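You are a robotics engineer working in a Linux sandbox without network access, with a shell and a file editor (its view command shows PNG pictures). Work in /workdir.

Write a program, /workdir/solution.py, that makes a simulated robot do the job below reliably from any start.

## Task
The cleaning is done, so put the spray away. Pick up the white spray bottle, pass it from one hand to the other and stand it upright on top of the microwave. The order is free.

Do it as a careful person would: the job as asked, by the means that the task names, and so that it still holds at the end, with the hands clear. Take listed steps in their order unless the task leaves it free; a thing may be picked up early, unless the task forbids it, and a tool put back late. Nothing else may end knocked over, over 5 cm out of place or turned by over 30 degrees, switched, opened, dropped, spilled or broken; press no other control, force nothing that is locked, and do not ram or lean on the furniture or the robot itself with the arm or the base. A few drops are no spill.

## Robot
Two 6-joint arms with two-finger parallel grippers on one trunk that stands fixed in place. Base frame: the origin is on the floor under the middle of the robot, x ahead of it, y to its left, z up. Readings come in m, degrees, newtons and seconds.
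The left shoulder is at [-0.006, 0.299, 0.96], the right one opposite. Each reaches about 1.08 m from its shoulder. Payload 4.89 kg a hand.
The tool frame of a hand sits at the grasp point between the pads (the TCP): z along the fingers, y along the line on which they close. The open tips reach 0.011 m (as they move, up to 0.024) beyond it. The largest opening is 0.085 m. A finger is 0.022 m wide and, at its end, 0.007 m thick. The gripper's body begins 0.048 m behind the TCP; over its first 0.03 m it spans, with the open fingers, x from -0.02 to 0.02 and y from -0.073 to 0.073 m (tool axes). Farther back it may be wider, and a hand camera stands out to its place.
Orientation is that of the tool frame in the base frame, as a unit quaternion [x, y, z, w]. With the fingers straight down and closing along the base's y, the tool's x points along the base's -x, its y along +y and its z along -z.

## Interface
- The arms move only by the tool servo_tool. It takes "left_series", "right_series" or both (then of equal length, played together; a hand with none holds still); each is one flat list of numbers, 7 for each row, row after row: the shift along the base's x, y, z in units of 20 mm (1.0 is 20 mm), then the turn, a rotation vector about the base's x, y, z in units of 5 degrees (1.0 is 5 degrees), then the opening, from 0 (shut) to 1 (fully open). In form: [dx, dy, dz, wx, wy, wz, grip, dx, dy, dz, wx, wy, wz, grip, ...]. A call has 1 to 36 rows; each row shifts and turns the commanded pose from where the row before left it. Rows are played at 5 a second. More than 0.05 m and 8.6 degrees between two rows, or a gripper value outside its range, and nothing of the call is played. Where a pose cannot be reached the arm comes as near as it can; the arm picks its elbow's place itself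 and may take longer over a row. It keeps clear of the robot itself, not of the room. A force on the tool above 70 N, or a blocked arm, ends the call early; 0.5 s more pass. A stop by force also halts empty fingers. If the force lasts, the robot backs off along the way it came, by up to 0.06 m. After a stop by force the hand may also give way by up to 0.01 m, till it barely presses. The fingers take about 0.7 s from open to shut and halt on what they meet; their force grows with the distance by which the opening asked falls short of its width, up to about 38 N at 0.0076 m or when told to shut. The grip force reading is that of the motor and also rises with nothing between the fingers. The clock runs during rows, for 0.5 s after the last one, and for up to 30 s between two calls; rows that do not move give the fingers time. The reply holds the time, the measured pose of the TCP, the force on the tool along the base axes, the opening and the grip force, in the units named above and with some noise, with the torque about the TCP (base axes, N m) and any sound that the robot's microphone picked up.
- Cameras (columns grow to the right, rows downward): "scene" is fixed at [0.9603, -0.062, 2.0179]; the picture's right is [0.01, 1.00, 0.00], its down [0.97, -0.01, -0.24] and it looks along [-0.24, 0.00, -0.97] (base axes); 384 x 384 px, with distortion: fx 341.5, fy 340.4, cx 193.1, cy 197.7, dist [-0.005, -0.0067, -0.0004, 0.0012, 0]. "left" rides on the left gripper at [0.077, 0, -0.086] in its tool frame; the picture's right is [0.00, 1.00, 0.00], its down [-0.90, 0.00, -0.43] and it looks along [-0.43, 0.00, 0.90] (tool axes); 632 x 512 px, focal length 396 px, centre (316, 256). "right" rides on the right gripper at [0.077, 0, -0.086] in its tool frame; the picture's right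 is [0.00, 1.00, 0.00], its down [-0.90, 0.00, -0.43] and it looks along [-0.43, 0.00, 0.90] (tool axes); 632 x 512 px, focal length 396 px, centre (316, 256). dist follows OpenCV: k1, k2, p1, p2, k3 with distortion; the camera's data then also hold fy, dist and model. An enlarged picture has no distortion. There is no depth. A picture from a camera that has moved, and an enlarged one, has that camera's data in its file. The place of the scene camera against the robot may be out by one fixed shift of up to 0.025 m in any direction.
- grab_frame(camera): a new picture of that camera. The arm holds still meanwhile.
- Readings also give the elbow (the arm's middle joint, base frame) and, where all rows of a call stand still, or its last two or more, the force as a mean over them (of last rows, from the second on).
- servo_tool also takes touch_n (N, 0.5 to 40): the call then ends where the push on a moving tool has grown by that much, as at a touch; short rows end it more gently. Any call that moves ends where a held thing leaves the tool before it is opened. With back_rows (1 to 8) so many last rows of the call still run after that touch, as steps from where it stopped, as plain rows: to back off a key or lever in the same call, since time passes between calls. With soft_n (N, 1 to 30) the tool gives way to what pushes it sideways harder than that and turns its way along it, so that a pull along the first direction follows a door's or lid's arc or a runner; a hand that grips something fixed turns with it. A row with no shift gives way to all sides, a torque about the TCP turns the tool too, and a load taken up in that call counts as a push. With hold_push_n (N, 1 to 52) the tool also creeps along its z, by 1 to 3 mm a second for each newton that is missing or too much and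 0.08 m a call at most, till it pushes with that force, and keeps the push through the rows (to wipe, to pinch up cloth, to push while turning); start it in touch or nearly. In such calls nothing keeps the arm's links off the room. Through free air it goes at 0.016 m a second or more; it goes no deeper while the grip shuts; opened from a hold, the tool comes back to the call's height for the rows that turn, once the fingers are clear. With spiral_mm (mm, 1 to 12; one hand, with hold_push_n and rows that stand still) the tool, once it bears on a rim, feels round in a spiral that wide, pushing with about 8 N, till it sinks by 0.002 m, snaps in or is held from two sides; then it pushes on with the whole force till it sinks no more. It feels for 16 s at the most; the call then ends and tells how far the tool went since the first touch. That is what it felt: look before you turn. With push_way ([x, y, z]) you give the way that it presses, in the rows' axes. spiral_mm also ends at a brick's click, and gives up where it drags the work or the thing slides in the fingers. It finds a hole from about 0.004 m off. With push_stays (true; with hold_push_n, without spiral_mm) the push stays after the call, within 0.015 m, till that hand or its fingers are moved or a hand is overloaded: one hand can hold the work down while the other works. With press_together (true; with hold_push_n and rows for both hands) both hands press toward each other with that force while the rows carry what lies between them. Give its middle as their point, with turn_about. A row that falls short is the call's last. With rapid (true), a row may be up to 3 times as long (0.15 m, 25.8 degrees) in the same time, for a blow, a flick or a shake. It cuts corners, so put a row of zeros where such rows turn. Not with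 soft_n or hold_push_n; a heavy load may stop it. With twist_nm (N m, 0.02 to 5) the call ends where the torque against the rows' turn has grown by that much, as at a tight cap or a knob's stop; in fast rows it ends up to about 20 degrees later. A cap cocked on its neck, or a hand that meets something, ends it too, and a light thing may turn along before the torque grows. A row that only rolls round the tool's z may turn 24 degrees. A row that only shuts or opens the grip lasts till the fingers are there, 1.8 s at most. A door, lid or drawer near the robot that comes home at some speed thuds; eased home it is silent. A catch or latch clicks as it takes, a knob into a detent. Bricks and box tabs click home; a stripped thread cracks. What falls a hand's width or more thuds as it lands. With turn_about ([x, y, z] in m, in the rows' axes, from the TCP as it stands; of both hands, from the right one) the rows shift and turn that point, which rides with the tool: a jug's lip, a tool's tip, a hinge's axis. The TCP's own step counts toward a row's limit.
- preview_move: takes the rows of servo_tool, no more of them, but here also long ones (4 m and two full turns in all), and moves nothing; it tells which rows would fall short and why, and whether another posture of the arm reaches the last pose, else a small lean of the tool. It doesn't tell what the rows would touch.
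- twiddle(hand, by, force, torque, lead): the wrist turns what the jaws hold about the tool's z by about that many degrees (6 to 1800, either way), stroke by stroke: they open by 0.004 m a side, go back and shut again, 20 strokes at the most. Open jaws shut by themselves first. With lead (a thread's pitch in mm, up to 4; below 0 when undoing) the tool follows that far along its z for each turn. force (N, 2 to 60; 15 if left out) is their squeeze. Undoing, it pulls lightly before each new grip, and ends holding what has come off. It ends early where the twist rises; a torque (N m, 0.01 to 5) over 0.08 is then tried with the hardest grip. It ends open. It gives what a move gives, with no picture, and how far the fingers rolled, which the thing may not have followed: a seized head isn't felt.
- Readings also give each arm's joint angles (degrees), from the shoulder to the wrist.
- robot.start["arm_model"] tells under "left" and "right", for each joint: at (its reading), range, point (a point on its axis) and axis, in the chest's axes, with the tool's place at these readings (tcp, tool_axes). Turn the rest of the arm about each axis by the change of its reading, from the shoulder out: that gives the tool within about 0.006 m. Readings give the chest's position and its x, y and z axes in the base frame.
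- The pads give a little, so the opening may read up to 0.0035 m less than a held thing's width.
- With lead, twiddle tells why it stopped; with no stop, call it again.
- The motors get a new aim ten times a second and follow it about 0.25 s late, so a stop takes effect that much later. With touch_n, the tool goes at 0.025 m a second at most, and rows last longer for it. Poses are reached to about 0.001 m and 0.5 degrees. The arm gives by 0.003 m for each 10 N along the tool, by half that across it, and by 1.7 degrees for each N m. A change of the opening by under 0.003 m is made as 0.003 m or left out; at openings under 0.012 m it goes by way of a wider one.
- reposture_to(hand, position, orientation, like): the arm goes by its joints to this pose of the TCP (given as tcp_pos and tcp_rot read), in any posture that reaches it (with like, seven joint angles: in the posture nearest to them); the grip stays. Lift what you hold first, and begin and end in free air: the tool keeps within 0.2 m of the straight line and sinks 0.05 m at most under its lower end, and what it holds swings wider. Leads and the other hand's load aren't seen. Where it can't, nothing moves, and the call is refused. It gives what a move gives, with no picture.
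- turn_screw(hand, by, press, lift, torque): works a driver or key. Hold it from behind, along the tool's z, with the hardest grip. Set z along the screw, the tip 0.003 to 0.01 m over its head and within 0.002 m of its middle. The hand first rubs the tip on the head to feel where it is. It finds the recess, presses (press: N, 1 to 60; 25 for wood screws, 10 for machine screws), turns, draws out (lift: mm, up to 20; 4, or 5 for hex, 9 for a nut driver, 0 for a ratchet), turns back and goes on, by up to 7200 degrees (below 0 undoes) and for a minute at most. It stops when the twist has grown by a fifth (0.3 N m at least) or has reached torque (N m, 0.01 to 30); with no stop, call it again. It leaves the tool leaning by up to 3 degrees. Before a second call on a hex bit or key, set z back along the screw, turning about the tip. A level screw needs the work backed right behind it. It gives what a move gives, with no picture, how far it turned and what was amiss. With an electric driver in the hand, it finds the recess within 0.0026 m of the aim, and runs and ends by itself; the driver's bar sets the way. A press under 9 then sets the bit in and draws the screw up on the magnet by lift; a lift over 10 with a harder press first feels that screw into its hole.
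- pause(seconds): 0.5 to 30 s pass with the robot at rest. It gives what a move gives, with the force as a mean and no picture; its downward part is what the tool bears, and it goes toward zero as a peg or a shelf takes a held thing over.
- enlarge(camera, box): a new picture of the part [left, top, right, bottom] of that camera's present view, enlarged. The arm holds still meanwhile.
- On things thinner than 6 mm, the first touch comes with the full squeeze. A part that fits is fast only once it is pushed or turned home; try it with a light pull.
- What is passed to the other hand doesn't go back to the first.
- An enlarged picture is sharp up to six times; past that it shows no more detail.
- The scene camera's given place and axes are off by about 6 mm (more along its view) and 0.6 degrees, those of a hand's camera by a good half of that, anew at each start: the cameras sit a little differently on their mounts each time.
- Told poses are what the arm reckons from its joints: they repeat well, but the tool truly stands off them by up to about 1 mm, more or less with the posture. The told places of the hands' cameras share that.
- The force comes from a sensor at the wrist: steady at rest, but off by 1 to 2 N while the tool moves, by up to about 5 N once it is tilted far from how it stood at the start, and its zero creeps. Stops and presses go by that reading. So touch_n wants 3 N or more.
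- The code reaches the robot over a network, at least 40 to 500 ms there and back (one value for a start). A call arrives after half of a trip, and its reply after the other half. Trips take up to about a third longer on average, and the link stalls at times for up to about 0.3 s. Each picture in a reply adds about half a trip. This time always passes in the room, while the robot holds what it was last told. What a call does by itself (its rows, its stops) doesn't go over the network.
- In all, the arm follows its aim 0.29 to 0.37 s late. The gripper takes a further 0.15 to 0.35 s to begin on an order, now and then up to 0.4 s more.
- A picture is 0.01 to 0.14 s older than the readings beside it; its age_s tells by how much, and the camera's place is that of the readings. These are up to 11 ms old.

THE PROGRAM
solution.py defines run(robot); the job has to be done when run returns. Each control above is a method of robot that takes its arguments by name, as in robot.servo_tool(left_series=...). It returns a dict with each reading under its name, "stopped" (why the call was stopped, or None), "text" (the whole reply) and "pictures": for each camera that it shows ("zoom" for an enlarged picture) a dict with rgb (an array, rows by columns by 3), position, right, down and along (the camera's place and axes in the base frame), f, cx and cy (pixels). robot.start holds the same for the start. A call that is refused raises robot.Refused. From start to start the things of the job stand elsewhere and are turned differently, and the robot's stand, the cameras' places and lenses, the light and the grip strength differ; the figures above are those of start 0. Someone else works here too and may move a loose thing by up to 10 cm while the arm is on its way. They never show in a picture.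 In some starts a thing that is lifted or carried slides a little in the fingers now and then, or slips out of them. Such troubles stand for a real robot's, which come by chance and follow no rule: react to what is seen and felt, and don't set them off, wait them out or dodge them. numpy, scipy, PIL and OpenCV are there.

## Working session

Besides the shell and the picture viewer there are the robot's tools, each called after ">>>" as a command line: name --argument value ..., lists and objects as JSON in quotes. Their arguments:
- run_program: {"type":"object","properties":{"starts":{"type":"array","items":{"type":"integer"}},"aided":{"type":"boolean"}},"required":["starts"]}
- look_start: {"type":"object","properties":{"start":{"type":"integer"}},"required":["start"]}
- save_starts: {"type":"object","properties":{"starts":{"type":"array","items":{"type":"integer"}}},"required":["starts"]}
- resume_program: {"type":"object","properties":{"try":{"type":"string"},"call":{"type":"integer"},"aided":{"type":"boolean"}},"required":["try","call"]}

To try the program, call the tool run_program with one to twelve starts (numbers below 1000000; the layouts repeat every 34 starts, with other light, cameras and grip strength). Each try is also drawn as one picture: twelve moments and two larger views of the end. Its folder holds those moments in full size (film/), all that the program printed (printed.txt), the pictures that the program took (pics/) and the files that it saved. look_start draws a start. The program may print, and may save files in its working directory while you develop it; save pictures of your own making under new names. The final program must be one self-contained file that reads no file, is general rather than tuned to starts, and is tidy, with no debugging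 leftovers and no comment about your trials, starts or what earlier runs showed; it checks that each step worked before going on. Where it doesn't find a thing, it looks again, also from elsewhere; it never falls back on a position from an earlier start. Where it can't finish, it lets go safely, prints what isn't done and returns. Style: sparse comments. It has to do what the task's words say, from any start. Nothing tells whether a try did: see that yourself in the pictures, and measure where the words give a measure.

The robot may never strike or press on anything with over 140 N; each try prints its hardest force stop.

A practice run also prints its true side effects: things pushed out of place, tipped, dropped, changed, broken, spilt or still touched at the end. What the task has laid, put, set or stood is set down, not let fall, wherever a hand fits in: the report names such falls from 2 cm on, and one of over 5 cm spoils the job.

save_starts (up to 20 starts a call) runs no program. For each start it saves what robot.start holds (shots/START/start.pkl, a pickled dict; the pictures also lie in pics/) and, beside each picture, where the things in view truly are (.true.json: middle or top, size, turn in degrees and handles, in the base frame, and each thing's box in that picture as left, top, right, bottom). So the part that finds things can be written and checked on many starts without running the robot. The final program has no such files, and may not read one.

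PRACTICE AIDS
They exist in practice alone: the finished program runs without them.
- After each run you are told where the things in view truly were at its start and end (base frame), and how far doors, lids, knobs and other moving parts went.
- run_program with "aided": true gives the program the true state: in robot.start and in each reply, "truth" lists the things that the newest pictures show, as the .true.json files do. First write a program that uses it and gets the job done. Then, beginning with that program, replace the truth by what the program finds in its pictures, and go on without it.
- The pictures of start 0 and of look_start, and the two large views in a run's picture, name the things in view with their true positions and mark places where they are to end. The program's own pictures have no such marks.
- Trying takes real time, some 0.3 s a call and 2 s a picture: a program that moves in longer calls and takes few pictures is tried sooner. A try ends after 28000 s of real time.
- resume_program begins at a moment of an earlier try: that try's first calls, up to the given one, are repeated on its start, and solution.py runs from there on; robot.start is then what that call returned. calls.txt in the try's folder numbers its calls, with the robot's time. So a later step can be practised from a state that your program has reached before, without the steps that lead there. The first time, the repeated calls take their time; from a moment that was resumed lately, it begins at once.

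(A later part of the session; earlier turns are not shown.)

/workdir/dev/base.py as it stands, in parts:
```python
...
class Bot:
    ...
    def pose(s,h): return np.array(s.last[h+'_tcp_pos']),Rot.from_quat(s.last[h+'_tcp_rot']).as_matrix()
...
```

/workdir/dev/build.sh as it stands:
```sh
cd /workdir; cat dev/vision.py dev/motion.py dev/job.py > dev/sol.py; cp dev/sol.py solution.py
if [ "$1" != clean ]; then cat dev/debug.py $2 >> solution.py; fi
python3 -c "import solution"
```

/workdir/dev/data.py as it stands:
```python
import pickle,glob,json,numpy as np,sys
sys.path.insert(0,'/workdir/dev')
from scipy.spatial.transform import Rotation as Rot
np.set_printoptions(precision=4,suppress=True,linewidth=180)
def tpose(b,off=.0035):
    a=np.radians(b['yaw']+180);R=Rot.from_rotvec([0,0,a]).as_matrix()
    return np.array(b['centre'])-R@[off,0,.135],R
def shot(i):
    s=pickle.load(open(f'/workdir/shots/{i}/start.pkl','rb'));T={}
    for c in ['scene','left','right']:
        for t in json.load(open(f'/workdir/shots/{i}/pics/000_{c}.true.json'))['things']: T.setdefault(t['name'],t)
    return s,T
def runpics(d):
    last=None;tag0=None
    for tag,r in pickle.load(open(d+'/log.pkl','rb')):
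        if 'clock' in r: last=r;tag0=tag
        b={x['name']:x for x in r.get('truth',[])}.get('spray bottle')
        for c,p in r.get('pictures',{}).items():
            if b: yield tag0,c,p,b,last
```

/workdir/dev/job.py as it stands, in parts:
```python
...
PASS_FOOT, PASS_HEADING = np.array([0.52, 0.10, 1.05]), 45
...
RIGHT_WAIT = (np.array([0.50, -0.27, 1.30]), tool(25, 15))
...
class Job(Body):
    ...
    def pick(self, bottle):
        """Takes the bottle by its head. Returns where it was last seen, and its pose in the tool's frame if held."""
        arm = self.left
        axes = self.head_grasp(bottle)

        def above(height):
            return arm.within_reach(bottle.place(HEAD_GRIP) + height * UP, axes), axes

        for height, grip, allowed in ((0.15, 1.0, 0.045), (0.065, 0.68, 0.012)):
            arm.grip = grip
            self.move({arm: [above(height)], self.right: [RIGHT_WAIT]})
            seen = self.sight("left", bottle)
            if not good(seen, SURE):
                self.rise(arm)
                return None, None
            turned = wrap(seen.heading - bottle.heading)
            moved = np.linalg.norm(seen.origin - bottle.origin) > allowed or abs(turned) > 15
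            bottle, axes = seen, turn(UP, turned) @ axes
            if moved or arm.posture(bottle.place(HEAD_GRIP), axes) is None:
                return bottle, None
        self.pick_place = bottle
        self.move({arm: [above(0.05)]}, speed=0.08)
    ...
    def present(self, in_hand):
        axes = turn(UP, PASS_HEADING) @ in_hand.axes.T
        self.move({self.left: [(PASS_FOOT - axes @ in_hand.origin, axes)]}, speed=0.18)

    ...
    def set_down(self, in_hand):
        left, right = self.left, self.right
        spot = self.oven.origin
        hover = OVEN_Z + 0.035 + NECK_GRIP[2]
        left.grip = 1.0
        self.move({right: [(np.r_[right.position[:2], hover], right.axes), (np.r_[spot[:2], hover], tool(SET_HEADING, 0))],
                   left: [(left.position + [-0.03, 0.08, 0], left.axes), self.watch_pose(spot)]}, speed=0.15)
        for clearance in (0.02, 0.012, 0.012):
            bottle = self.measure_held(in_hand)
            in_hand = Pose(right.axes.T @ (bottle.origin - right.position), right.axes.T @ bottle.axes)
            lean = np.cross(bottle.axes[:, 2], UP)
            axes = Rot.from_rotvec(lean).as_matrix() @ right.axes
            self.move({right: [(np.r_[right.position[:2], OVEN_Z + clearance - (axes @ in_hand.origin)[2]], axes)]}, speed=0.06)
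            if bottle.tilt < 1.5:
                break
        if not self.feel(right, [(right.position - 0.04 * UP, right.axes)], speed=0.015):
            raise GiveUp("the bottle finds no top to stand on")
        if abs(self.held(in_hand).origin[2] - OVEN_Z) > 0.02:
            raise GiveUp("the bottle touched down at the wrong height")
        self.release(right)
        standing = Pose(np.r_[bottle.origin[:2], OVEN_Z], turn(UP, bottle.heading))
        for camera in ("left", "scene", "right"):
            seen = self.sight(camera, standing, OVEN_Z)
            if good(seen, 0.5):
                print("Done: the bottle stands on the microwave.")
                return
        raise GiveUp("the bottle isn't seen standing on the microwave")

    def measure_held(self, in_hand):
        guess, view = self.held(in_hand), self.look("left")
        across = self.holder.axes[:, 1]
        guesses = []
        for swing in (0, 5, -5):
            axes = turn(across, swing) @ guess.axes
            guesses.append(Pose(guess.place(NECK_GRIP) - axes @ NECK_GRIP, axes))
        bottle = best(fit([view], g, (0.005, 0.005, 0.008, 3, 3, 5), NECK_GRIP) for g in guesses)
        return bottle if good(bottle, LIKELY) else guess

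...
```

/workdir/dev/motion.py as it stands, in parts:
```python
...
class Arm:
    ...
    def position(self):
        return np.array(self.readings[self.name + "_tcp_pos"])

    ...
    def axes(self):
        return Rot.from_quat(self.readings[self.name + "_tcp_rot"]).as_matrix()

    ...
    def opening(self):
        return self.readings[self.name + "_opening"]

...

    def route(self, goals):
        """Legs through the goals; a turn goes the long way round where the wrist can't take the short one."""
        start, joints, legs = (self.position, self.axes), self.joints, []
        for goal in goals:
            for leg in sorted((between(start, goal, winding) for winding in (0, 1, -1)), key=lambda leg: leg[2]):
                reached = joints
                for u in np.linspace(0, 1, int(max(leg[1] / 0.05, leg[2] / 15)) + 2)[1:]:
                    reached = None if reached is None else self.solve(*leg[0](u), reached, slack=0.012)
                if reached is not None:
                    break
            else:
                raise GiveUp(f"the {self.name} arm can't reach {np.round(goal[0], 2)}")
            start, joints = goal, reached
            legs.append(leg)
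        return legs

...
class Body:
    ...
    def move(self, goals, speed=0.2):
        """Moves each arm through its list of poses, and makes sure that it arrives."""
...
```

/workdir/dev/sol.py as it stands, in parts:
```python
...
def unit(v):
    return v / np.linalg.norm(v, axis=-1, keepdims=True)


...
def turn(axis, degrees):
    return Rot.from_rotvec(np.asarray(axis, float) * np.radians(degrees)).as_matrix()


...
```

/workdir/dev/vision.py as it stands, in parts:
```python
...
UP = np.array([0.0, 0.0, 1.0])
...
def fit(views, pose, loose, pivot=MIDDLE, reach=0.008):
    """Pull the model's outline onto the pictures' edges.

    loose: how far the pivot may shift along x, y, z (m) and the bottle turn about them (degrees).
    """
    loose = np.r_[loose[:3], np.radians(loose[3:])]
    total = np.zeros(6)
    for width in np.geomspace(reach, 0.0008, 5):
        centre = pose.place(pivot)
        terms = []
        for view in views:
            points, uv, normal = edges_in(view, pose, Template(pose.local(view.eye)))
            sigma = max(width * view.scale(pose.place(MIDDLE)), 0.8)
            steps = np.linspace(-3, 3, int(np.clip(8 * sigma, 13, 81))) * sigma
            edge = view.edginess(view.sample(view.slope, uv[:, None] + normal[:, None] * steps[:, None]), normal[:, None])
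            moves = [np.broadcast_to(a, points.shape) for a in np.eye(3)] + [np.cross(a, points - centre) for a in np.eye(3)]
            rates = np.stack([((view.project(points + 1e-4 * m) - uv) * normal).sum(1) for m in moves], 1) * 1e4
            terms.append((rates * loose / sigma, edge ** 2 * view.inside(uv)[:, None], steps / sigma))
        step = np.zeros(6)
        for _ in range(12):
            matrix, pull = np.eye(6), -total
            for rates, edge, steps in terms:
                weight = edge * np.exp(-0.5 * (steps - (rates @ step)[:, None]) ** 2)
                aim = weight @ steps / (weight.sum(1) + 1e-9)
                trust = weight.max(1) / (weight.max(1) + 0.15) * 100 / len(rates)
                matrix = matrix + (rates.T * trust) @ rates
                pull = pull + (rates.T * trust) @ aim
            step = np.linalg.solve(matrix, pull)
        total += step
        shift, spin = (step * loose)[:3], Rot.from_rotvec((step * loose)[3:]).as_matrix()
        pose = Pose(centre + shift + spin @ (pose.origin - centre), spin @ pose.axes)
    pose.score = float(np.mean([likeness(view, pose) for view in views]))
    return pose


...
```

```bash
cd /workdir; python3 - <<'E'
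p='dev/motion.py'; s=open(p).read()
s=s.replace('''    def route(self, goals):''','''    def drawn_in(self, position):
        """The position, or one nearer to the shoulder where the wrist is free to turn."""
        out = (position - self.points[1]) * [1, 1, 0]
        return position - unit(out) * max(np.linalg.norm(out) - 0.74, 0)

    def route(self, goals):''')
open(p,'w').write(s)
p='dev/job.py'; s=open(p).read()
s=s.replace('''        for height, grip, allowed in ((0.15, 1.0, 0.045), (0.065, 0.68, 0.012)):
            arm.grip = grip
            self.move({arm: [above(height)], self.right: [RIGHT_WAIT]})
''','''        for height, grip, allowed in ((0.15, 1.0, 0.045), (0.065, 0.68, 0.012)):
            arm.grip, way = grip, [above(height)]
            if Rot.from_matrix(axes @ arm.axes.T).magnitude() > 0.4:
                way.insert(0, (arm.drawn_in(way[0][0]), axes))
            self.move({arm: way, self.right: [RIGHT_WAIT]})
''')
s=s.replace('''        self.move({self.left: [(PASS_FOOT - axes @ in_hand.origin, axes)]}, speed=0.18)''','''        arm = self.left
        self.move({arm: [(arm.drawn_in(arm.position), arm.axes), (PASS_FOOT - axes @ in_hand.origin, axes)]}, speed=0.18)''')
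open(p,'w').write(s)
E
sh dev/build.sh; cd dev; time python3 dry.py 12
```

```text
22 6 [0.899 0.182] r0.906 -118 n the microwave (the left arm can't reach [0.52 0.1  1.3 ]). 
26 7 [0.896 0.14 ] r0.911 -115  stand it on the microwave (the bottle stands out of reach). 
32 5 [0.828 0.042] r0.868 -127 n the microwave (the left arm can't reach [0.52 0.1  1.3 ]). 
3 of 408
real	1m2.670s
user	1m1.305s
sys	0m0.216s
```

>>> run_program --starts '[0,22,12,26,32,6,28,15]' --aided true

```text
start 0: the program ran to its end; ended at 64 s after 27 calls; force stops 0; side effects: none; picture: runs/008_start0/film.png
truly, at the start (base frame, m): spray bottle middle [0.642, 0.141, 0.895], turned -96.0 degrees; microwave top top [0.886, -0.221, 1.03], turned -135.0 degrees; microwave power dial middle [0.617, -0.197, 0.954], turned to 180.0 degrees (shut 0.0, open 180.0); spray bottle trigger middle [0.646, 0.178, 0.985], turned to -0.0 degrees (shut 0.0, open 20.0)
truly, at the end (base frame, m): spray bottle middle [0.883, -0.204, 1.165], turned -159.0 degrees; spray bottle trigger middle [0.917, -0.191, 1.255], turned to -0.0 degrees (shut 0.0, open 20.0); microwave power dial middle [0.617, -0.197, 0.954], turned to 180.0 degrees (shut 0.0, open 180.0); microwave timer dial middle [0.617, -0.197, 0.857], turned to 0.0 degrees (shut 0.0, open 300.0); microwave door middle [0.798, -0.054, 0.901], turned to 0.0 degrees (shut 0.0, open 100.0)
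truly, parts that move: microwave power dial turns from 0 (shut) to 180 (open) degrees: 180 at the start, 180 to 180 on the way, 180 at the end; spray bottle trigger turns from 0 (shut) to 20 (open) degrees: -0 at the start, -0 to -0 on the way, -0 at the end; microwave door turns from 0 (shut) to 100 (open) degrees: 0 at the start, 0 to 0 on the way, 0 at the end; lunch box lid turns from 0 (shut) to 105 (open) degrees: -0 at the start, -0 to -0 on the way, -0 at the end; microwave timer dial turns from 0 (shut) to 300 (open) degrees: 0 at the start, 0 to 0 on the way, 0 at the end; microwave turntable turns from 0 (shut) to 90 (open) degrees: 0 at the start, 0 to 0 on the way, 0 at the end
Done: the bottle stands on the microwave.

start 22: the program ran to its end; ended at 59 s after 25 calls; force stops 0; side effects: none; picture: runs/008_start22/film.png
truly, at the start (base frame, m): spray bottle middle [0.874, 0.128, 0.895], turned -115.0 degrees; microwave top top [0.921, -0.186, 1.03], turned -135.0 degrees
truly, at the end (base frame, m): spray bottle middle [0.942, -0.182, 1.165], turned -160.0 degrees; microwave top top [0.921, -0.186, 1.03], turned -135.0 degrees; spray bottle trigger middle [0.977, -0.17, 1.255], turned to -0.0 degrees (shut 0.0, open 20.0); microwave power dial middle [0.652, -0.162, 0.954], turned to 180.0 degrees (shut 0.0, open 180.0); microwave door middle [0.834, -0.019, 0.901], turned to 0.0 degrees (shut 0.0, open 100.0); microwave timer dial middle [0.652, -0.162, 0.857], turned to 0.0 degrees (shut 0.0, open 300.0)
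truly, parts that move: spray bottle trigger turns from 0 (shut) to 20 (open) degrees: -0 at the start, -0 to -0 on the way, -0 at the end; microwave door turns from 0 (shut) to 100 (open) degrees: 0 at the start, 0 to 0 on the way, 0 at the end; microwave power dial turns from 0 (shut) to 180 (open) degrees: 180 at the start, 180 to 180 on the way, 180 at the end; lunch box lid turns from 0 (shut) to 105 (open) degrees: -0 at the start, -0 to -0 on the way, -0 at the end; microwave turntable turns from 0 (shut) to 90 (open) degrees: 0 at the start, 0 to 0 on the way, 0 at the end; microwave timer dial turns from 0 (shut) to 300 (open) degrees: 0 at the start, 0 to 0 on the way, 0 at the end
Done: the bottle stands on the microwave.

start 12: the program ran to its end; ended at 71 s after 37 calls; force stops 0; side effects: none; picture: runs/008_start12/film.png
truly, at the start (base frame, m): spray bottle middle [0.69, 0.093, 0.895], turned 136.0 degrees; microwave top top [0.85, -0.185, 1.03], turned -135.0 degrees; spray bottle trigger middle [0.716, 0.067, 0.985], turned to -0.0 degrees (shut 0.0, open 20.0)
truly, at the end (base frame, m): spray bottle middle [0.856, -0.179, 1.165], turned -160.0 degrees; microwave top top [0.85, -0.185, 1.03], turned -135.0 degrees; spray bottle trigger middle [0.89, -0.166, 1.255], turned to -0.0 degrees (shut 0.0, open 20.0); microwave power dial middle [0.581, -0.162, 0.954], turned to 180.0 degrees (shut 0.0, open 180.0); microwave door middle [0.763, -0.019, 0.901], turned to 0.0 degrees (shut 0.0, open 100.0); microwave timer dial middle [0.581, -0.162, 0.857], turned to 0.0 degrees (shut 0.0, open 300.0); microwave turntable middle [0.874, -0.142, 0.808], turned to 0.0 degrees (shut 0.0, open 90.0)
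truly, parts that move: spray bottle trigger turns from 0 (shut) to 20 (open) degrees: -0 at the start, -0 to -0 on the way, -0 at the end; microwave door turns from 0 (shut) to 100 (open) degrees: 0 at the start, 0 to 0 on the way, 0 at the end; microwave power dial turns from 0 (shut) to 180 (open) degrees: 180 at the start, 180 to 180 on the way, 180 at the end; lunch box lid turns from 0 (shut) to 105 (open) degrees: -0 at the start, -0 to -0 on the way, -0 at the end; microwave timer dial turns from 0 (shut) to 300 (open) degrees: 0 at the start, 0 to 0 on the way, 0 at the end; microwave turntable turns from 0 (shut) to 90 (open) degrees: 0 at the start, 0 to 0 on the way, 0 at the end
The bottle slipped out; looking for it again.
Done: the bottle stands on the microwave.

start 26: the program ran to its end; ended at 82 s after 33 calls; force stops 0; side effects: none; picture: runs/008_start26/film.png
truly, at the start (base frame, m): spray bottle middle [0.801, 0.109, 0.895], turned 57.0 degrees; microwave top top [0.85, -0.186, 1.03], turned -135.0 degrees; microwave power dial middle [0.581, -0.162, 0.954], turned to 180.0 degrees (shut 0.0, open 180.0)
truly, at the end (base frame, m): spray bottle middle [0.842, -0.16, 1.165], turned -160.0 degrees; microwave top top [0.85, -0.186, 1.03], turned -135.0 degrees; spray bottle trigger middle [0.876, -0.147, 1.255], turned to -0.0 degrees (shut 0.0, open 20.0); microwave power dial middle [0.581, -0.162, 0.954], turned to 180.0 degrees (shut 0.0, open 180.0); microwave timer dial middle [0.581, -0.162, 0.857], turned to 0.0 degrees (shut 0.0, open 300.0); microwave door middle [0.763, -0.019, 0.901], turned to 0.0 degrees (shut 0.0, open 100.0)
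truly, parts that move: microwave power dial turns from 0 (shut) to 180 (open) degrees: 180 at the start, 180 to 180 on the way, 180 at the end; spray bottle trigger turns from 0 (shut) to 20 (open) degrees: -0 at the start, -0 to -0 on the way, -0 at the end; microwave door turns from 0 (shut) to 100 (open) degrees: 0 at the start, 0 to 0 on the way, 0 at the end; lunch box lid turns from 0 (shut) to 105 (open) degrees: -0 at the start, -0 to -0 on the way, -0 at the end; microwave turntable turns from 0 (shut) to 90 (open) degrees: 0 at the start, 0 to 0 on the way, 0 at the end; microwave timer dial turns from 0 (shut) to 300 (open) degrees: 0 at the start, 0 to 0 on the way, 0 at the end
Done: the bottle stands on the microwave.

start 32: the program ran to its end; ended at 56 s after 25 calls; force stops 0; side effects: none; picture: runs/008_start32/film.png
truly, at the start (base frame, m): spray bottle middle [0.774, 0.056, 0.895], turned -64.0 degrees; microwave top top [0.85, -0.256, 1.03], turned -135.0 degrees; microwave power dial middle [0.581, -0.233, 0.954], turned to 180.0 degrees (shut 0.0, open 180.0)
truly, at the end (base frame, m): spray bottle middle [0.868, -0.262, 1.165], turned -160.0 degrees; microwave top top [0.85, -0.256, 1.03], turned -135.0 degrees; spray bottle trigger middle [0.903, -0.25, 1.255], turned to -0.0 degrees (shut 0.0, open 20.0); microwave power dial middle [0.581, -0.233, 0.954], turned to 180.0 degrees (shut 0.0, open 180.0); microwave timer dial middle [0.581, -0.233, 0.857], turned to 0.0 degrees (shut 0.0, open 300.0); microwave door middle [0.763, -0.09, 0.901], turned to 0.0 degrees (shut 0.0, open 100.0); microwave turntable middle [0.874, -0.213, 0.808], turned to 0.0 degrees (shut 0.0, open 90.0)
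truly, parts that move: microwave power dial turns from 0 (shut) to 180 (open) degrees: 180 at the start, 180 to 180 on the way, 180 at the end; spray bottle trigger turns from 0 (shut) to 20 (open) degrees: -0 at the start, -0 to -0 on the way, -0 at the end; microwave door turns from 0 (shut) to 100 (open) degrees: 0 at the start, 0 to 0 on the way, 0 at the end; lunch box lid turns from 0 (shut) to 105 (open) degrees: -0 at the start, -0 to -0 on the way, -0 at the end; microwave timer dial turns from 0 (shut) to 300 (open) degrees: 0 at the start, 0 to 0 on the way, 0 at the end; microwave turntable turns from 0 (shut) to 90 (open) degrees: 0 at the start, 0 to 0 on the way, 0 at the end
Done: the bottle stands on the microwave.

start 6: the program ran to its end; ended at 52 s after 25 calls; force stops 0; side effects: none; picture: runs/008_start6/film.png
truly, at the start (base frame, m): spray bottle middle [0.834, 0.275, 0.895], turned -124.0 degrees; microwave top top [0.815, -0.221, 1.03], turned -135.0 degrees; microwave power dial middle [0.546, -0.197, 0.954], turned to 180.0 degrees (shut 0.0, open 180.0)
truly, at the end (base frame, m): spray bottle middle [0.807, -0.217, 1.165], turned -165.0 degrees; microwave top top [0.815, -0.221, 1.03], turned -135.0 degrees; spray bottle trigger middle [0.842, -0.208, 1.255], turned to -0.0 degrees (shut 0.0, open 20.0); microwave power dial middle [0.546, -0.197, 0.954], turned to 180.0 degrees (shut 0.0, open 180.0); microwave timer dial middle [0.546, -0.197, 0.857], turned to 0.0 degrees (shut 0.0, open 300.0); microwave door middle [0.728, -0.054, 0.901], turned to 0.0 degrees (shut 0.0, open 100.0)
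truly, parts that move: microwave power dial turns from 0 (shut) to 180 (open) degrees: 180 at the start, 180 to 180 on the way, 180 at the end; spray bottle trigger turns from 0 (shut) to 20 (open) degrees: -0 at the start, -0 to -0 on the way, -0 at the end; lunch box lid turns from 0 (shut) to 105 (open) degrees: -0 at the start, -0 to -0 on the way, -0 at the end; microwave door turns from 0 (shut) to 100 (open) degrees: 0 at the start, 0 to 0 on the way, 0 at the end; microwave turntable turns from 0 (shut) to 90 (open) degrees: 0 at the start, 0 to 0 on the way, 0 at the end; microwave timer dial turns from 0 (shut) to 300 (open) degrees: 0 at the start, 0 to 0 on the way, 0 at the end
Done: the bottle stands on the microwave.

start 28: the program ran to its end; ended at 55 s after 27 calls; force stops 0; side effects: none; picture: runs/008_start28/film.png
truly, at the start (base frame, m): spray bottle middle [0.683, -0.036, 0.895], turned 82.0 degrees; microwave top top [0.85, -0.256, 1.03], turned -135.0 degrees; microwave power dial middle [0.581, -0.233, 0.954], turned to 180.0 degrees (shut 0.0, open 180.0)
truly, at the end (base frame, m): spray bottle middle [0.838, -0.21, 1.165], turned -160.0 degrees; microwave top top [0.85, -0.256, 1.03], turned -135.0 degrees; spray bottle trigger middle [0.872, -0.197, 1.255], turned to -0.0 degrees (shut 0.0, open 20.0); microwave power dial middle [0.581, -0.233, 0.954], turned to 180.0 degrees (shut 0.0, open 180.0); microwave door middle [0.763, -0.09, 0.901], turned to 0.0 degrees (shut 0.0, open 100.0); microwave timer dial middle [0.581, -0.233, 0.857], turned to 0.0 degrees (shut 0.0, open 300.0)
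truly, parts that move: microwave power dial turns from 0 (shut) to 180 (open) degrees: 180 at the start, 180 to 180 on the way, 180 at the end; spray bottle trigger turns from 0 (shut) to 20 (open) degrees: -0 at the start, -0 to -0 on the way, -0 at the end; microwave door turns from 0 (shut) to 100 (open) degrees: 0 at the start, 0 to 0 on the way, 0 at the end; microwave timer dial turns from 0 (shut) to 300 (open) degrees: 0 at the start, 0 to 0 on the way, 0 at the end; lunch box lid turns from 0 (shut) to 105 (open) degrees: -0 at the start, -0 to -0 on the way, -0 at the end; microwave turntable turns from 0 (shut) to 90 (open) degrees: 0 at the start, 0 to 0 on the way, 0 at the end
Done: the bottle stands on the microwave.

start 15: the program ran to its end; ended at 70 s after 39 calls; force stops 0; side effects: none; picture: runs/008_start15/film.png
truly, at the start (base frame, m): spray bottle middle [0.617, 0.001, 0.895], turned -54.0 degrees; microwave top top [0.815, -0.221, 1.03], turned -135.0 degrees; spray bottle trigger middle [0.595, 0.031, 0.985], turned to -0.0 degrees (shut 0.0, open 20.0); microwave power dial middle [0.546, -0.197, 0.954], turned to 180.0 degrees (shut 0.0, open 180.0)
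truly, at the end (base frame, m): spray bottle middle [0.823, -0.197, 1.165], turned -160.0 degrees; spray bottle trigger middle [0.857, -0.185, 1.255], turned to -0.0 degrees (shut 0.0, open 20.0); microwave power dial middle [0.546, -0.197, 0.954], turned to 180.0 degrees (shut 0.0, open 180.0); microwave door middle [0.728, -0.054, 0.901], turned to 0.0 degrees (shut 0.0, open 100.0); microwave timer dial middle [0.546, -0.197, 0.857], turned to 0.0 degrees (shut 0.0, open 300.0)
truly, parts that move: spray bottle trigger turns from 0 (shut) to 20 (open) degrees: -0 at the start, -0 to -0 on the way, -0 at the end; microwave power dial turns from 0 (shut) to 180 (open) degrees: 180 at the start, 180 to 180 on the way, 180 at the end; microwave door turns from 0 (shut) to 100 (open) degrees: 0 at the start, 0 to 0 on the way, 0 at the end; microwave timer dial turns from 0 (shut) to 300 (open) degrees: 0 at the start, 0 to 0 on the way, 0 at the end; lunch box lid turns from 0 (shut) to 105 (open) degrees: -0 at the start, -0 to -0 on the way, -0 at the end; microwave turntable turns from 0 (shut) to 90 (open) degrees: 0 at the start, 0 to 0 on the way, 0 at the end
The bottle slipped out; looking for it again.
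Done: the bottle stands on the microwave.
```

```bash
cd /workdir; cat > dev/summ.py <<'E'
from data import *
import re
for d in sorted(sum((glob.glob('/workdir/runs/'+a) for a in sys.argv[1:]),[])):
    out=[];prev=None;last=None
    for tag,r in pickle.load(open(d+'/log.pkl','rb')):
        b={x['name']:x for x in r.get('truth',[])}.get('spray bottle')
        if 'clock' not in r: continue
        t=tag.split('/');t=t[-2][:4]+'.'+t[-1][:2] if len(t)>1 else t[0]
        s=t
        for h in('left','right'):
            o=r[h+'_opening']
            if o<.036:
                s+=' %s%.0f'%(h[0].upper(),o*1000)
                if b: s+='@%.0f'%((r[h+'_tcp_pos'][2]-b['centre'][2]+.135)*1000)
        if b and b['tilt']>0: s+=' t%d'%b['tilt']
        if b and prev and s==t and np.linalg.norm(np.subtract(b['centre'],prev))>.002: s+=' MOVED%s'%np.round(np.subtract(b['centre'],prev)*1000).astype(int)
        if r.get('stopped') and not(t=='set_.fe'): s+=' STOP(%s)'%r['stopped'][-30:]
        if b: prev=b['centre']
        k=s[len(t):]
        if k and k!=last: out.append(s)
        last=k
    print(d[14:],' | '.join(out))
E
python3 dev/summ.py '008*'; grep -v '^    ' runs/008_start26/trace.txt | cut -c1-170 | head -20
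```

```text
008_start0 pick.fi L24@253 | pick.mo L24@253 t1 | pres.mo L24@253 | hand.mo L24@254 | hand.fi L24@253 R30@194 | hand.fi R30@194 | set_.mo R30@197 | set_.mo R30@197 t2 | set_.mo R30@197 t1 | rele.fi MOVED[-2  2  0]
008_start12 pick.fi L24@253 | pick.mo L0@329 t1 STOP(d pose is now the measured one) | pick.fi L24@252 | pick.mo L24@256 t2 | hand.fi L24@256 R30@191 t2 | hand.fi R30@191 t2 | hand.mo R30@191 t1 | set_.mo R30@191 t2 | set_.mo R30@191 t3 | rele.fi t1 | rele.fi MOVED[-1  3  0]
008_start15 pick.fi L24@253 | pick.mo L0@328 STOP(d pose is now the measured one) | pick.fi L24@254 | pick.mo L24@253 | pres.mo L24@254 t1 | hand.fi L24@254 R30@190 t1 | hand.fi R30@190 t1 | set_.mo R30@192 | set_.mo R30@192 t2 | set_.mo R30@192 t4 | set_.mo R30@192 t3 | rele.fi t1 | rele.fi MOVED[-1  3  0]
008_start22 pick.fi L24@253 | pick.mo L24@253 t1 | pres.mo L24@253 | hand.mo L24@253 t1 | hand.fi L24@253 R30@193 | hand.fi R30@193 t1 | rele.fi MOVED[-2  0  0]
008_start26 pick.fi L24@253 | hand.fi L24@253 R30@191 | hand.fi R30@191 | set_.mo R30@192 t4 | set_.mo R30@191 t7 | set_.mo R30@191 t3 | set_.fe R30@192 t3 | rele.fi t1 | rele.fi MOVED[-1  3  0]
008_start28 pick.fi L24@254 t1 | pick.mo L24@255 | pres.mo L24@255 t1 | hand.fi L24@254 R30@191 t1 | hand.fi R30@191 t1 | set_.mo R30@192 t1 | set_.mo R30@191 t5 | set_.mo R30@191 t6 | set_.fe R30@192 t6 | rele.fi t4 | rele.fi MOVED[-3  9 -1]
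008_start32 pick.fi L24@252 | pick.mo L24@253 t1 | pres.mo L24@252 | hand.mo L24@253 | hand.fi L24@253 R30@189 | hand.fi R30@188 | set_.mo R30@189 | set_.mo R30@188 | set_.fe R30@189
008_start6 pick.fi L24@252 | pick.mo L24@258 t1 | pres.mo L24@260 t1 | hand.mo L24@261 t1 | hand.fi L24@261 R30@194 t1 | hand.fi R30@194 t1 | set_.mo R29@197 | set_.mo R29@197 t1 | rele.fi t1
locate_bottle/move 8.8  ([0.4, 0.2796, 1.3004], [0.0, -0.1, 0.3], 0.0851) ([0.4996, -0.2702, 1.3007], [2.8, 2.0, 2.8], 0.0851)
locate_bottle/look {'camera': 'scene'}
locate_bottle/move 14.8  ([0.4197, 0.1006, 1.2994], [-0.3, 0.7, 0.5], 0.0851) ([0.4996, -0.2704, 1.3005], [2.3, 2.1, 2.3], 0.0851)
locate_bottle/look {'camera': 'left'}
pick/move 22.6  ([0.7917, 0.1178, 1.1636], [-0.7, -0.2, 0.3], 0.0851) ([0.5001, -0.2704, 1.2997], [2.1, 2.2, 2.7], 0.0851)
pick/sight/look {'camera': 'left'}
pick/move 25.5  ([0.8047, 0.1159, 1.0773], [-0.5, -0.4, 0.9], 0.0584) ([0.5006, -0.2695, 1.2998], [2.7, 2.7, 2.7], 0.0851)
pick/sight/look {'camera': 'left'}
pick/move 27.8  ([0.8047, 0.1168, 1.0632], [0.3, 0.1, 1.0], 0.0584) ([0.5006, -0.2695, 1.2998], [2.8, 2.9, 2.6], 0.0851)
pick/feel 31.4  ([0.8049, 0.1168, 1.0128], [-0.4, -0.1, 0.4], 0.0584) ([0.5005, -0.2695, 1.2998], [2.8, 3.0, 2.6], 0.0851)
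pick/look {'camera': 'left'}
pick/fingers 34.2  ([0.8051, 0.1165, 1.0133], [0.0, 0.0, 3.5], 0.0239) ([0.5005, -0.2695, 1.2999], [2.2, 2.2, 2.5], 0.0851)
pick/move 37.2  ([0.8, 0.1196, 1.1523], [-0.6, 0.5, -8.2], 0.0239) ([0.5008, -0.2694, 1.2997], [2.1, 2.6, 2.6], 0.0851)
present/move 44.0  ([0.518, 0.1008, 1.3033], [0.0, 0.2, -7.2], 0.0239) ([0.5007, -0.2694, 1.2997], [2.3, 2.6, 2.3], 0.0851)
hand_over/move 47.0  ([0.5182, 0.1011, 1.3034], [0.2, 0.0, -7.2], 0.0239) ([0.4099, -0.0068, 1.2451], [1.7, 2.4, 2.2], 0.0851)
hand_over/look {'camera': 'right'}
hand_over/move 50.9  ([0.5183, 0.101, 1.3034], [-0.2, -0.2, -7.5], 0.0239) ([0.5182, 0.0998, 1.2415], [1.7, 2.5, 2.2], 0.0851)
hand_over/fingers 53.5  ([0.5182, 0.101, 1.3034], [0.3, -0.2, -7.3], 0.0239) ([0.5179, 0.0998, 1.2412], [1.7, 2.3, 2.5], 0.0304)
hand_over/fingers 55.5  ([0.5184, 0.1012, 1.3032], [-0.4, 0.5, 0.7], 0.0704) ([0.5178, 0.0999, 1.2399], [1.9, 3.0, 1.1], 0.0304)
hand_over/move 57.5  ([0.5182, 0.1012, 1.363], [-0.7, 0.5, 0.2], 0.0704) ([0.5178, 0.0998, 1.2399], [1.9, 2.8, 1.1], 0.0304)
```

```bash
cd /workdir; cat > /tmp/e.py <<'E'
import sys;sys.path.insert(0,'/workdir/dev')
from data import *
for d in sys.argv[1:]:
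    print(d);on=False
    for tag,r in pickle.load(open('/workdir/runs/'+d+'/log.pkl','rb')):
        if tag=='hand_over/fingers': on=True
        b={x['name']:x for x in r.get('truth',[])}.get('spray bottle')
        if on and 'clock' in r:
            R=Rot.from_quat(r['right_tcp_rot']).as_matrix();z=R[:,2];h=np.array([z[0],z[1],0]);h/=np.linalg.norm(h);s=np.cross([0,0,1],h)
            c=np.array(b['centre'])-r['right_tcp_pos']
            print('%-26s pitch %.1f roll %.1f  centre fwd %.0f side %.0f dz %.0f tilt %d'%(tag,-np.degrees(np.arcsin(z[2])),np.degrees(np.arcsin(R[2,1])),c@h*1000,c@s*1000,c[2]*1000,b['tilt']),r['right_opening'],r['right_finger_force'],r['right_contact_force'])
E
python3 /tmp/e.py 008_start26 008_start28 008_start15; for s in 26 28 15; do grep -A3 measure_held runs/008_start$s/trace.txt | grep fit | tr '\n' ' '; echo; done; python3 -c "
import pickle
print([r for t,r in pickle.load(open('/workdir/runs/008_start28/log.pkl','rb')) if 'truth' in r][-3]['truth'][0])"
```

```text
008_start26
hand_over/fingers          pitch 0.2 roll 0.1  centre fwd 9 side -1 dz -56 tilt 0 0.0304 35.5 [1.7, 2.3, 2.5]
hand_over/fingers          pitch 0.2 roll 0.1  centre fwd 9 side -1 dz -56 tilt 0 0.0304 35.9 [1.9, 3.0, 1.1]
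hand_over/move             pitch 0.2 roll 0.1  centre fwd 9 side -1 dz -56 tilt 0 0.0304 35.0 [1.9, 2.8, 1.1]
set_down/move              pitch 0.1 roll 0.0  centre fwd 10 side -1 dz -56 tilt 0 0.0304 36.3 [2.7, 3.4, -4.9]
set_down/move              pitch 1.5 roll 4.8  centre fwd 8 side 3 dz -57 tilt 4 0.0304 36.0 [2.5, 3.2, -4.3]
set_down/move              pitch 2.4 roll 6.8  centre fwd 7 side 5 dz -56 tilt 7 0.0304 35.6 [2.0, 3.3, -5.0]
set_down/move              pitch 1.7 roll 3.4  centre fwd 8 side 2 dz -56 tilt 3 0.0304 35.5 [3.1, 3.6, -4.8]
set_down/feel              pitch 1.6 roll 3.4  centre fwd 8 side 2 dz -56 tilt 3 0.0304 35.8 [2.8, 3.8, -0.3]
set_down/release/fingers   pitch 1.5 roll 3.4  centre fwd 5 side 5 dz -58 tilt 1 0.0396 0.1 [3.1, 4.0, 3.5]
set_down/release/move      pitch 1.5 roll 3.4  centre fwd 5 side 5 dz -52 tilt 1 0.0396 0.3 [2.3, 4.4, 3.9]
set_down/release/fingers   pitch 1.8 roll 3.3  centre fwd 5 side 9 dz -51 tilt 0 0.0851 0.1 [3.3, 3.6, 3.5]
set_down/release/move      pitch 1.8 roll 3.2  centre fwd 165 side 9 dz -57 tilt 0 0.0851 0.0 [3.0, 3.9, 3.7]
008_start28
hand_over/fingers          pitch 0.0 roll -0.1  centre fwd 9 side 0 dz -56 tilt 1 0.0304 25.5 [-4.6, 4.7, -2.3]
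hand_over/fingers          pitch 0.0 roll -0.1  centre fwd 8 side 1 dz -56 tilt 1 0.0304 25.8 [-5.4, 4.3, -4.0]
hand_over/move             pitch 0.1 roll -0.1  centre fwd 8 side 1 dz -56 tilt 1 0.0304 25.5 [-5.5, 4.1, -4.7]
set_down/move              pitch -0.2 roll 0.1  centre fwd 10 side 1 dz -57 tilt 1 0.0304 25.9 [-5.9, 3.0, -10.2]
set_down/move              pitch 0.6 roll 4.0  centre fwd 8 side 5 dz -56 tilt 5 0.0304 25.4 [-5.8, 2.9, -10.1]
set_down/move              pitch 1.3 roll 5.0  centre fwd 8 side 6 dz -56 tilt 6 0.0304 25.8 [-6.1, 2.6, -10.7]
set_down/feel              pitch 1.2 roll 5.0  centre fwd 8 side 5 dz -57 tilt 6 0.0304 25.8 [-6.6, 2.0, -6.3]
set_down/release/fingers   pitch 1.2 roll 5.1  centre fwd 5 side 10 dz -57 tilt 4 0.0397 0.7 [-6.2, 3.1, -1.7]
set_down/release/move      pitch 1.1 roll 5.1  centre fwd 5 side 9 dz -51 tilt 4 0.04 0.2 [-7.0, 2.8, -1.5]
set_down/release/fingers   pitch 1.2 roll 5.1  centre fwd 5 side 19 dz -52 tilt 0 0.0853 0.1 [-6.5, 2.3, -2.3]
set_down/release/move      pitch 1.2 roll 5.1  centre fwd 164 side 19 dz -55 tilt 0 0.0853 0.1 [-6.5, 2.6, -2.9]
008_start15
hand_over/fingers          pitch 0.0 roll 0.0  centre fwd 5 side 0 dz -55 tilt 1 0.0304 28.0 [-1.4, 4.3, -3.4]
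hand_over/fingers          pitch -0.0 roll 0.1  centre fwd 4 side -0 dz -55 tilt 1 0.0304 27.8 [1.0, 2.9, -4.9]
hand_over/move             pitch -0.0 roll 0.1  centre fwd 4 side -0 dz -55 tilt 1 0.0304 28.1 [1.0, 2.9, -5.1]
set_down/move              pitch 0.1 roll 0.0  centre fwd 5 side -0 dz -57 tilt 0 0.03 27.8 [0.6, 3.2, -10.8]
set_down/move              pitch 0.9 roll 1.6  centre fwd 3 side 2 dz -57 tilt 2 0.03 27.9 [1.0, 2.7, -11.3]
set_down/move              pitch 1.2 roll 3.3  centre fwd 3 side 3 dz -56 tilt 4 0.03 28.0 [0.6, 3.0, -11.4]
set_down/move              pitch 1.2 roll 2.3  centre fwd 3 side 2 dz -57 tilt 3 0.03 27.8 [0.8, 3.3, -10.9]
set_down/feel              pitch 1.1 roll 2.2  centre fwd 3 side 2 dz -57 tilt 3 0.03 27.5 [0.0, 2.5, -6.4]
set_down/release/fingers   pitch 1.1 roll 2.2  centre fwd 2 side 5 dz -58 tilt 1 0.0391 0.3 [0.1, 3.1, -2.7]
set_down/release/move      pitch 1.1 roll 2.2  centre fwd 2 side 5 dz -52 tilt 1 0.0391 0.2 [-0.1, 3.4, -2.3]
set_down/release/fingers   pitch 1.1 roll 2.2  centre fwd 2 side 8 dz -52 tilt 0 0.0851 0.0 [0.3, 2.4, -3.1]
set_down/release/move      pitch 1.1 roll 2.2  centre fwd 162 side 8 dz -55 tilt 0 0.0851 0.0 [0.9, 2.9, -3.5]
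    fit 0.65 [ 0.8609 -0.1873  1.069 ] h23.9 t5.3     fit 0.64 [ 0.8608 -0.1876  1.0688] h24.0 t5.2     fit 0.67 [ 0.8561 -0.1805  1.0489] h26.4 t2.2     fit 0.67 [ 0.8556 -0.1796  1.0491] h27.2 t1.7     fit 0.66 [ 0.8521 -0.1761  1.0426] h28.6 t0.3     fit 0.67 [ 0.8448 -0.1655  1.0427] h25.8 t3.8 
    fit 0.67 [ 0.8546 -0.2422  1.0626] h24.5 t4.0     fit 0.67 [ 0.8543 -0.2411  1.0625] h24.4 t3.7     fit 0.69 [ 0.85   -0.2358  1.0497] h25.7 t1.1     fit 0.68 [ 0.8491 -0.235   1.0499] h25.3 t0.8 
    fit 0.70 [ 0.8342 -0.2108  1.0622] h22.4 t2.0     fit 0.69 [ 0.8339 -0.2105  1.0622] h22.0 t1.7     fit 0.68 [ 0.833  -0.2124  1.0499] h25.0 t1.8     fit 0.68 [ 0.8316 -0.2106  1.0498] h24.7 t1.2     fit 0.71 [ 0.8282 -0.2025  1.0425] h24.6 t1.2     fit 0.71 [ 0.8276 -0.2023  1.0425] h24.2 t1.4 
{'name': 'spray bottle', 'centre': [0.838, -0.21, 1.165], 'size': [0.111, 0.058, 0.27], 'yaw': -160.0, 'tilt': 0, 'foot_top_z': [1.03, 1.3]}
```

```bash
cd /workdir; python3 - <<'E'
p='dev/vision.py'; s=open(p).read()
s=s.replace('''    loose: how far the pivot may shift along x, y, z (m) and the bottle turn about them (degrees).
    """
    loose = np.r_[loose[:3], np.radians(loose[3:])]
''','''    loose: how far the pivot may shift along the bottle's axes (m) and the bottle turn about them (degrees).
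    """
    loose, ways = np.r_[loose[:3], np.radians(loose[3:])], pose.axes.T
''')
s=s.replace("moves = [np.broadcast_to(a, points.shape) for a in np.eye(3)] + [np.cross(a, points - centre) for a in np.eye(3)]","moves = list(ways) + [np.cross(way, points - centre) for way in ways]")
s=s.replace("shift, spin = (step * loose)[:3], Rot.from_rotvec((step * loose)[3:]).as_matrix()","shift, spin = (step * loose)[:3] @ ways, Rot.from_rotvec((step * loose)[3:] @ ways).as_matrix()")
open(p,'w').write(s)
p='dev/job.py'; s=open(p).read()
s=s.replace("(0.005, 0.005, 0.008, 3, 3, 5)","(0.006, 0.002, 0.008, 0.05, 4, 2)")
s=s.replace('''            lean = np.cross(bottle.axes[:, 2], UP)
            axes = Rot.from_rotvec(lean).as_matrix() @ right.axes
''','''            swing = np.degrees(np.arcsin(np.cross(bottle.axes[:, 2], UP) @ right.axes[:, 1]))
            axes = turn(right.axes[:, 1], swing * (abs(swing) > 2.5)) @ right.axes
''')
s=s.replace("            if bottle.tilt < 1.5:\n","            if abs(swing) <= 2.5:\n")
open(p,'w').write(s)
E
sh dev/build.sh
```

```text
(no output)
```

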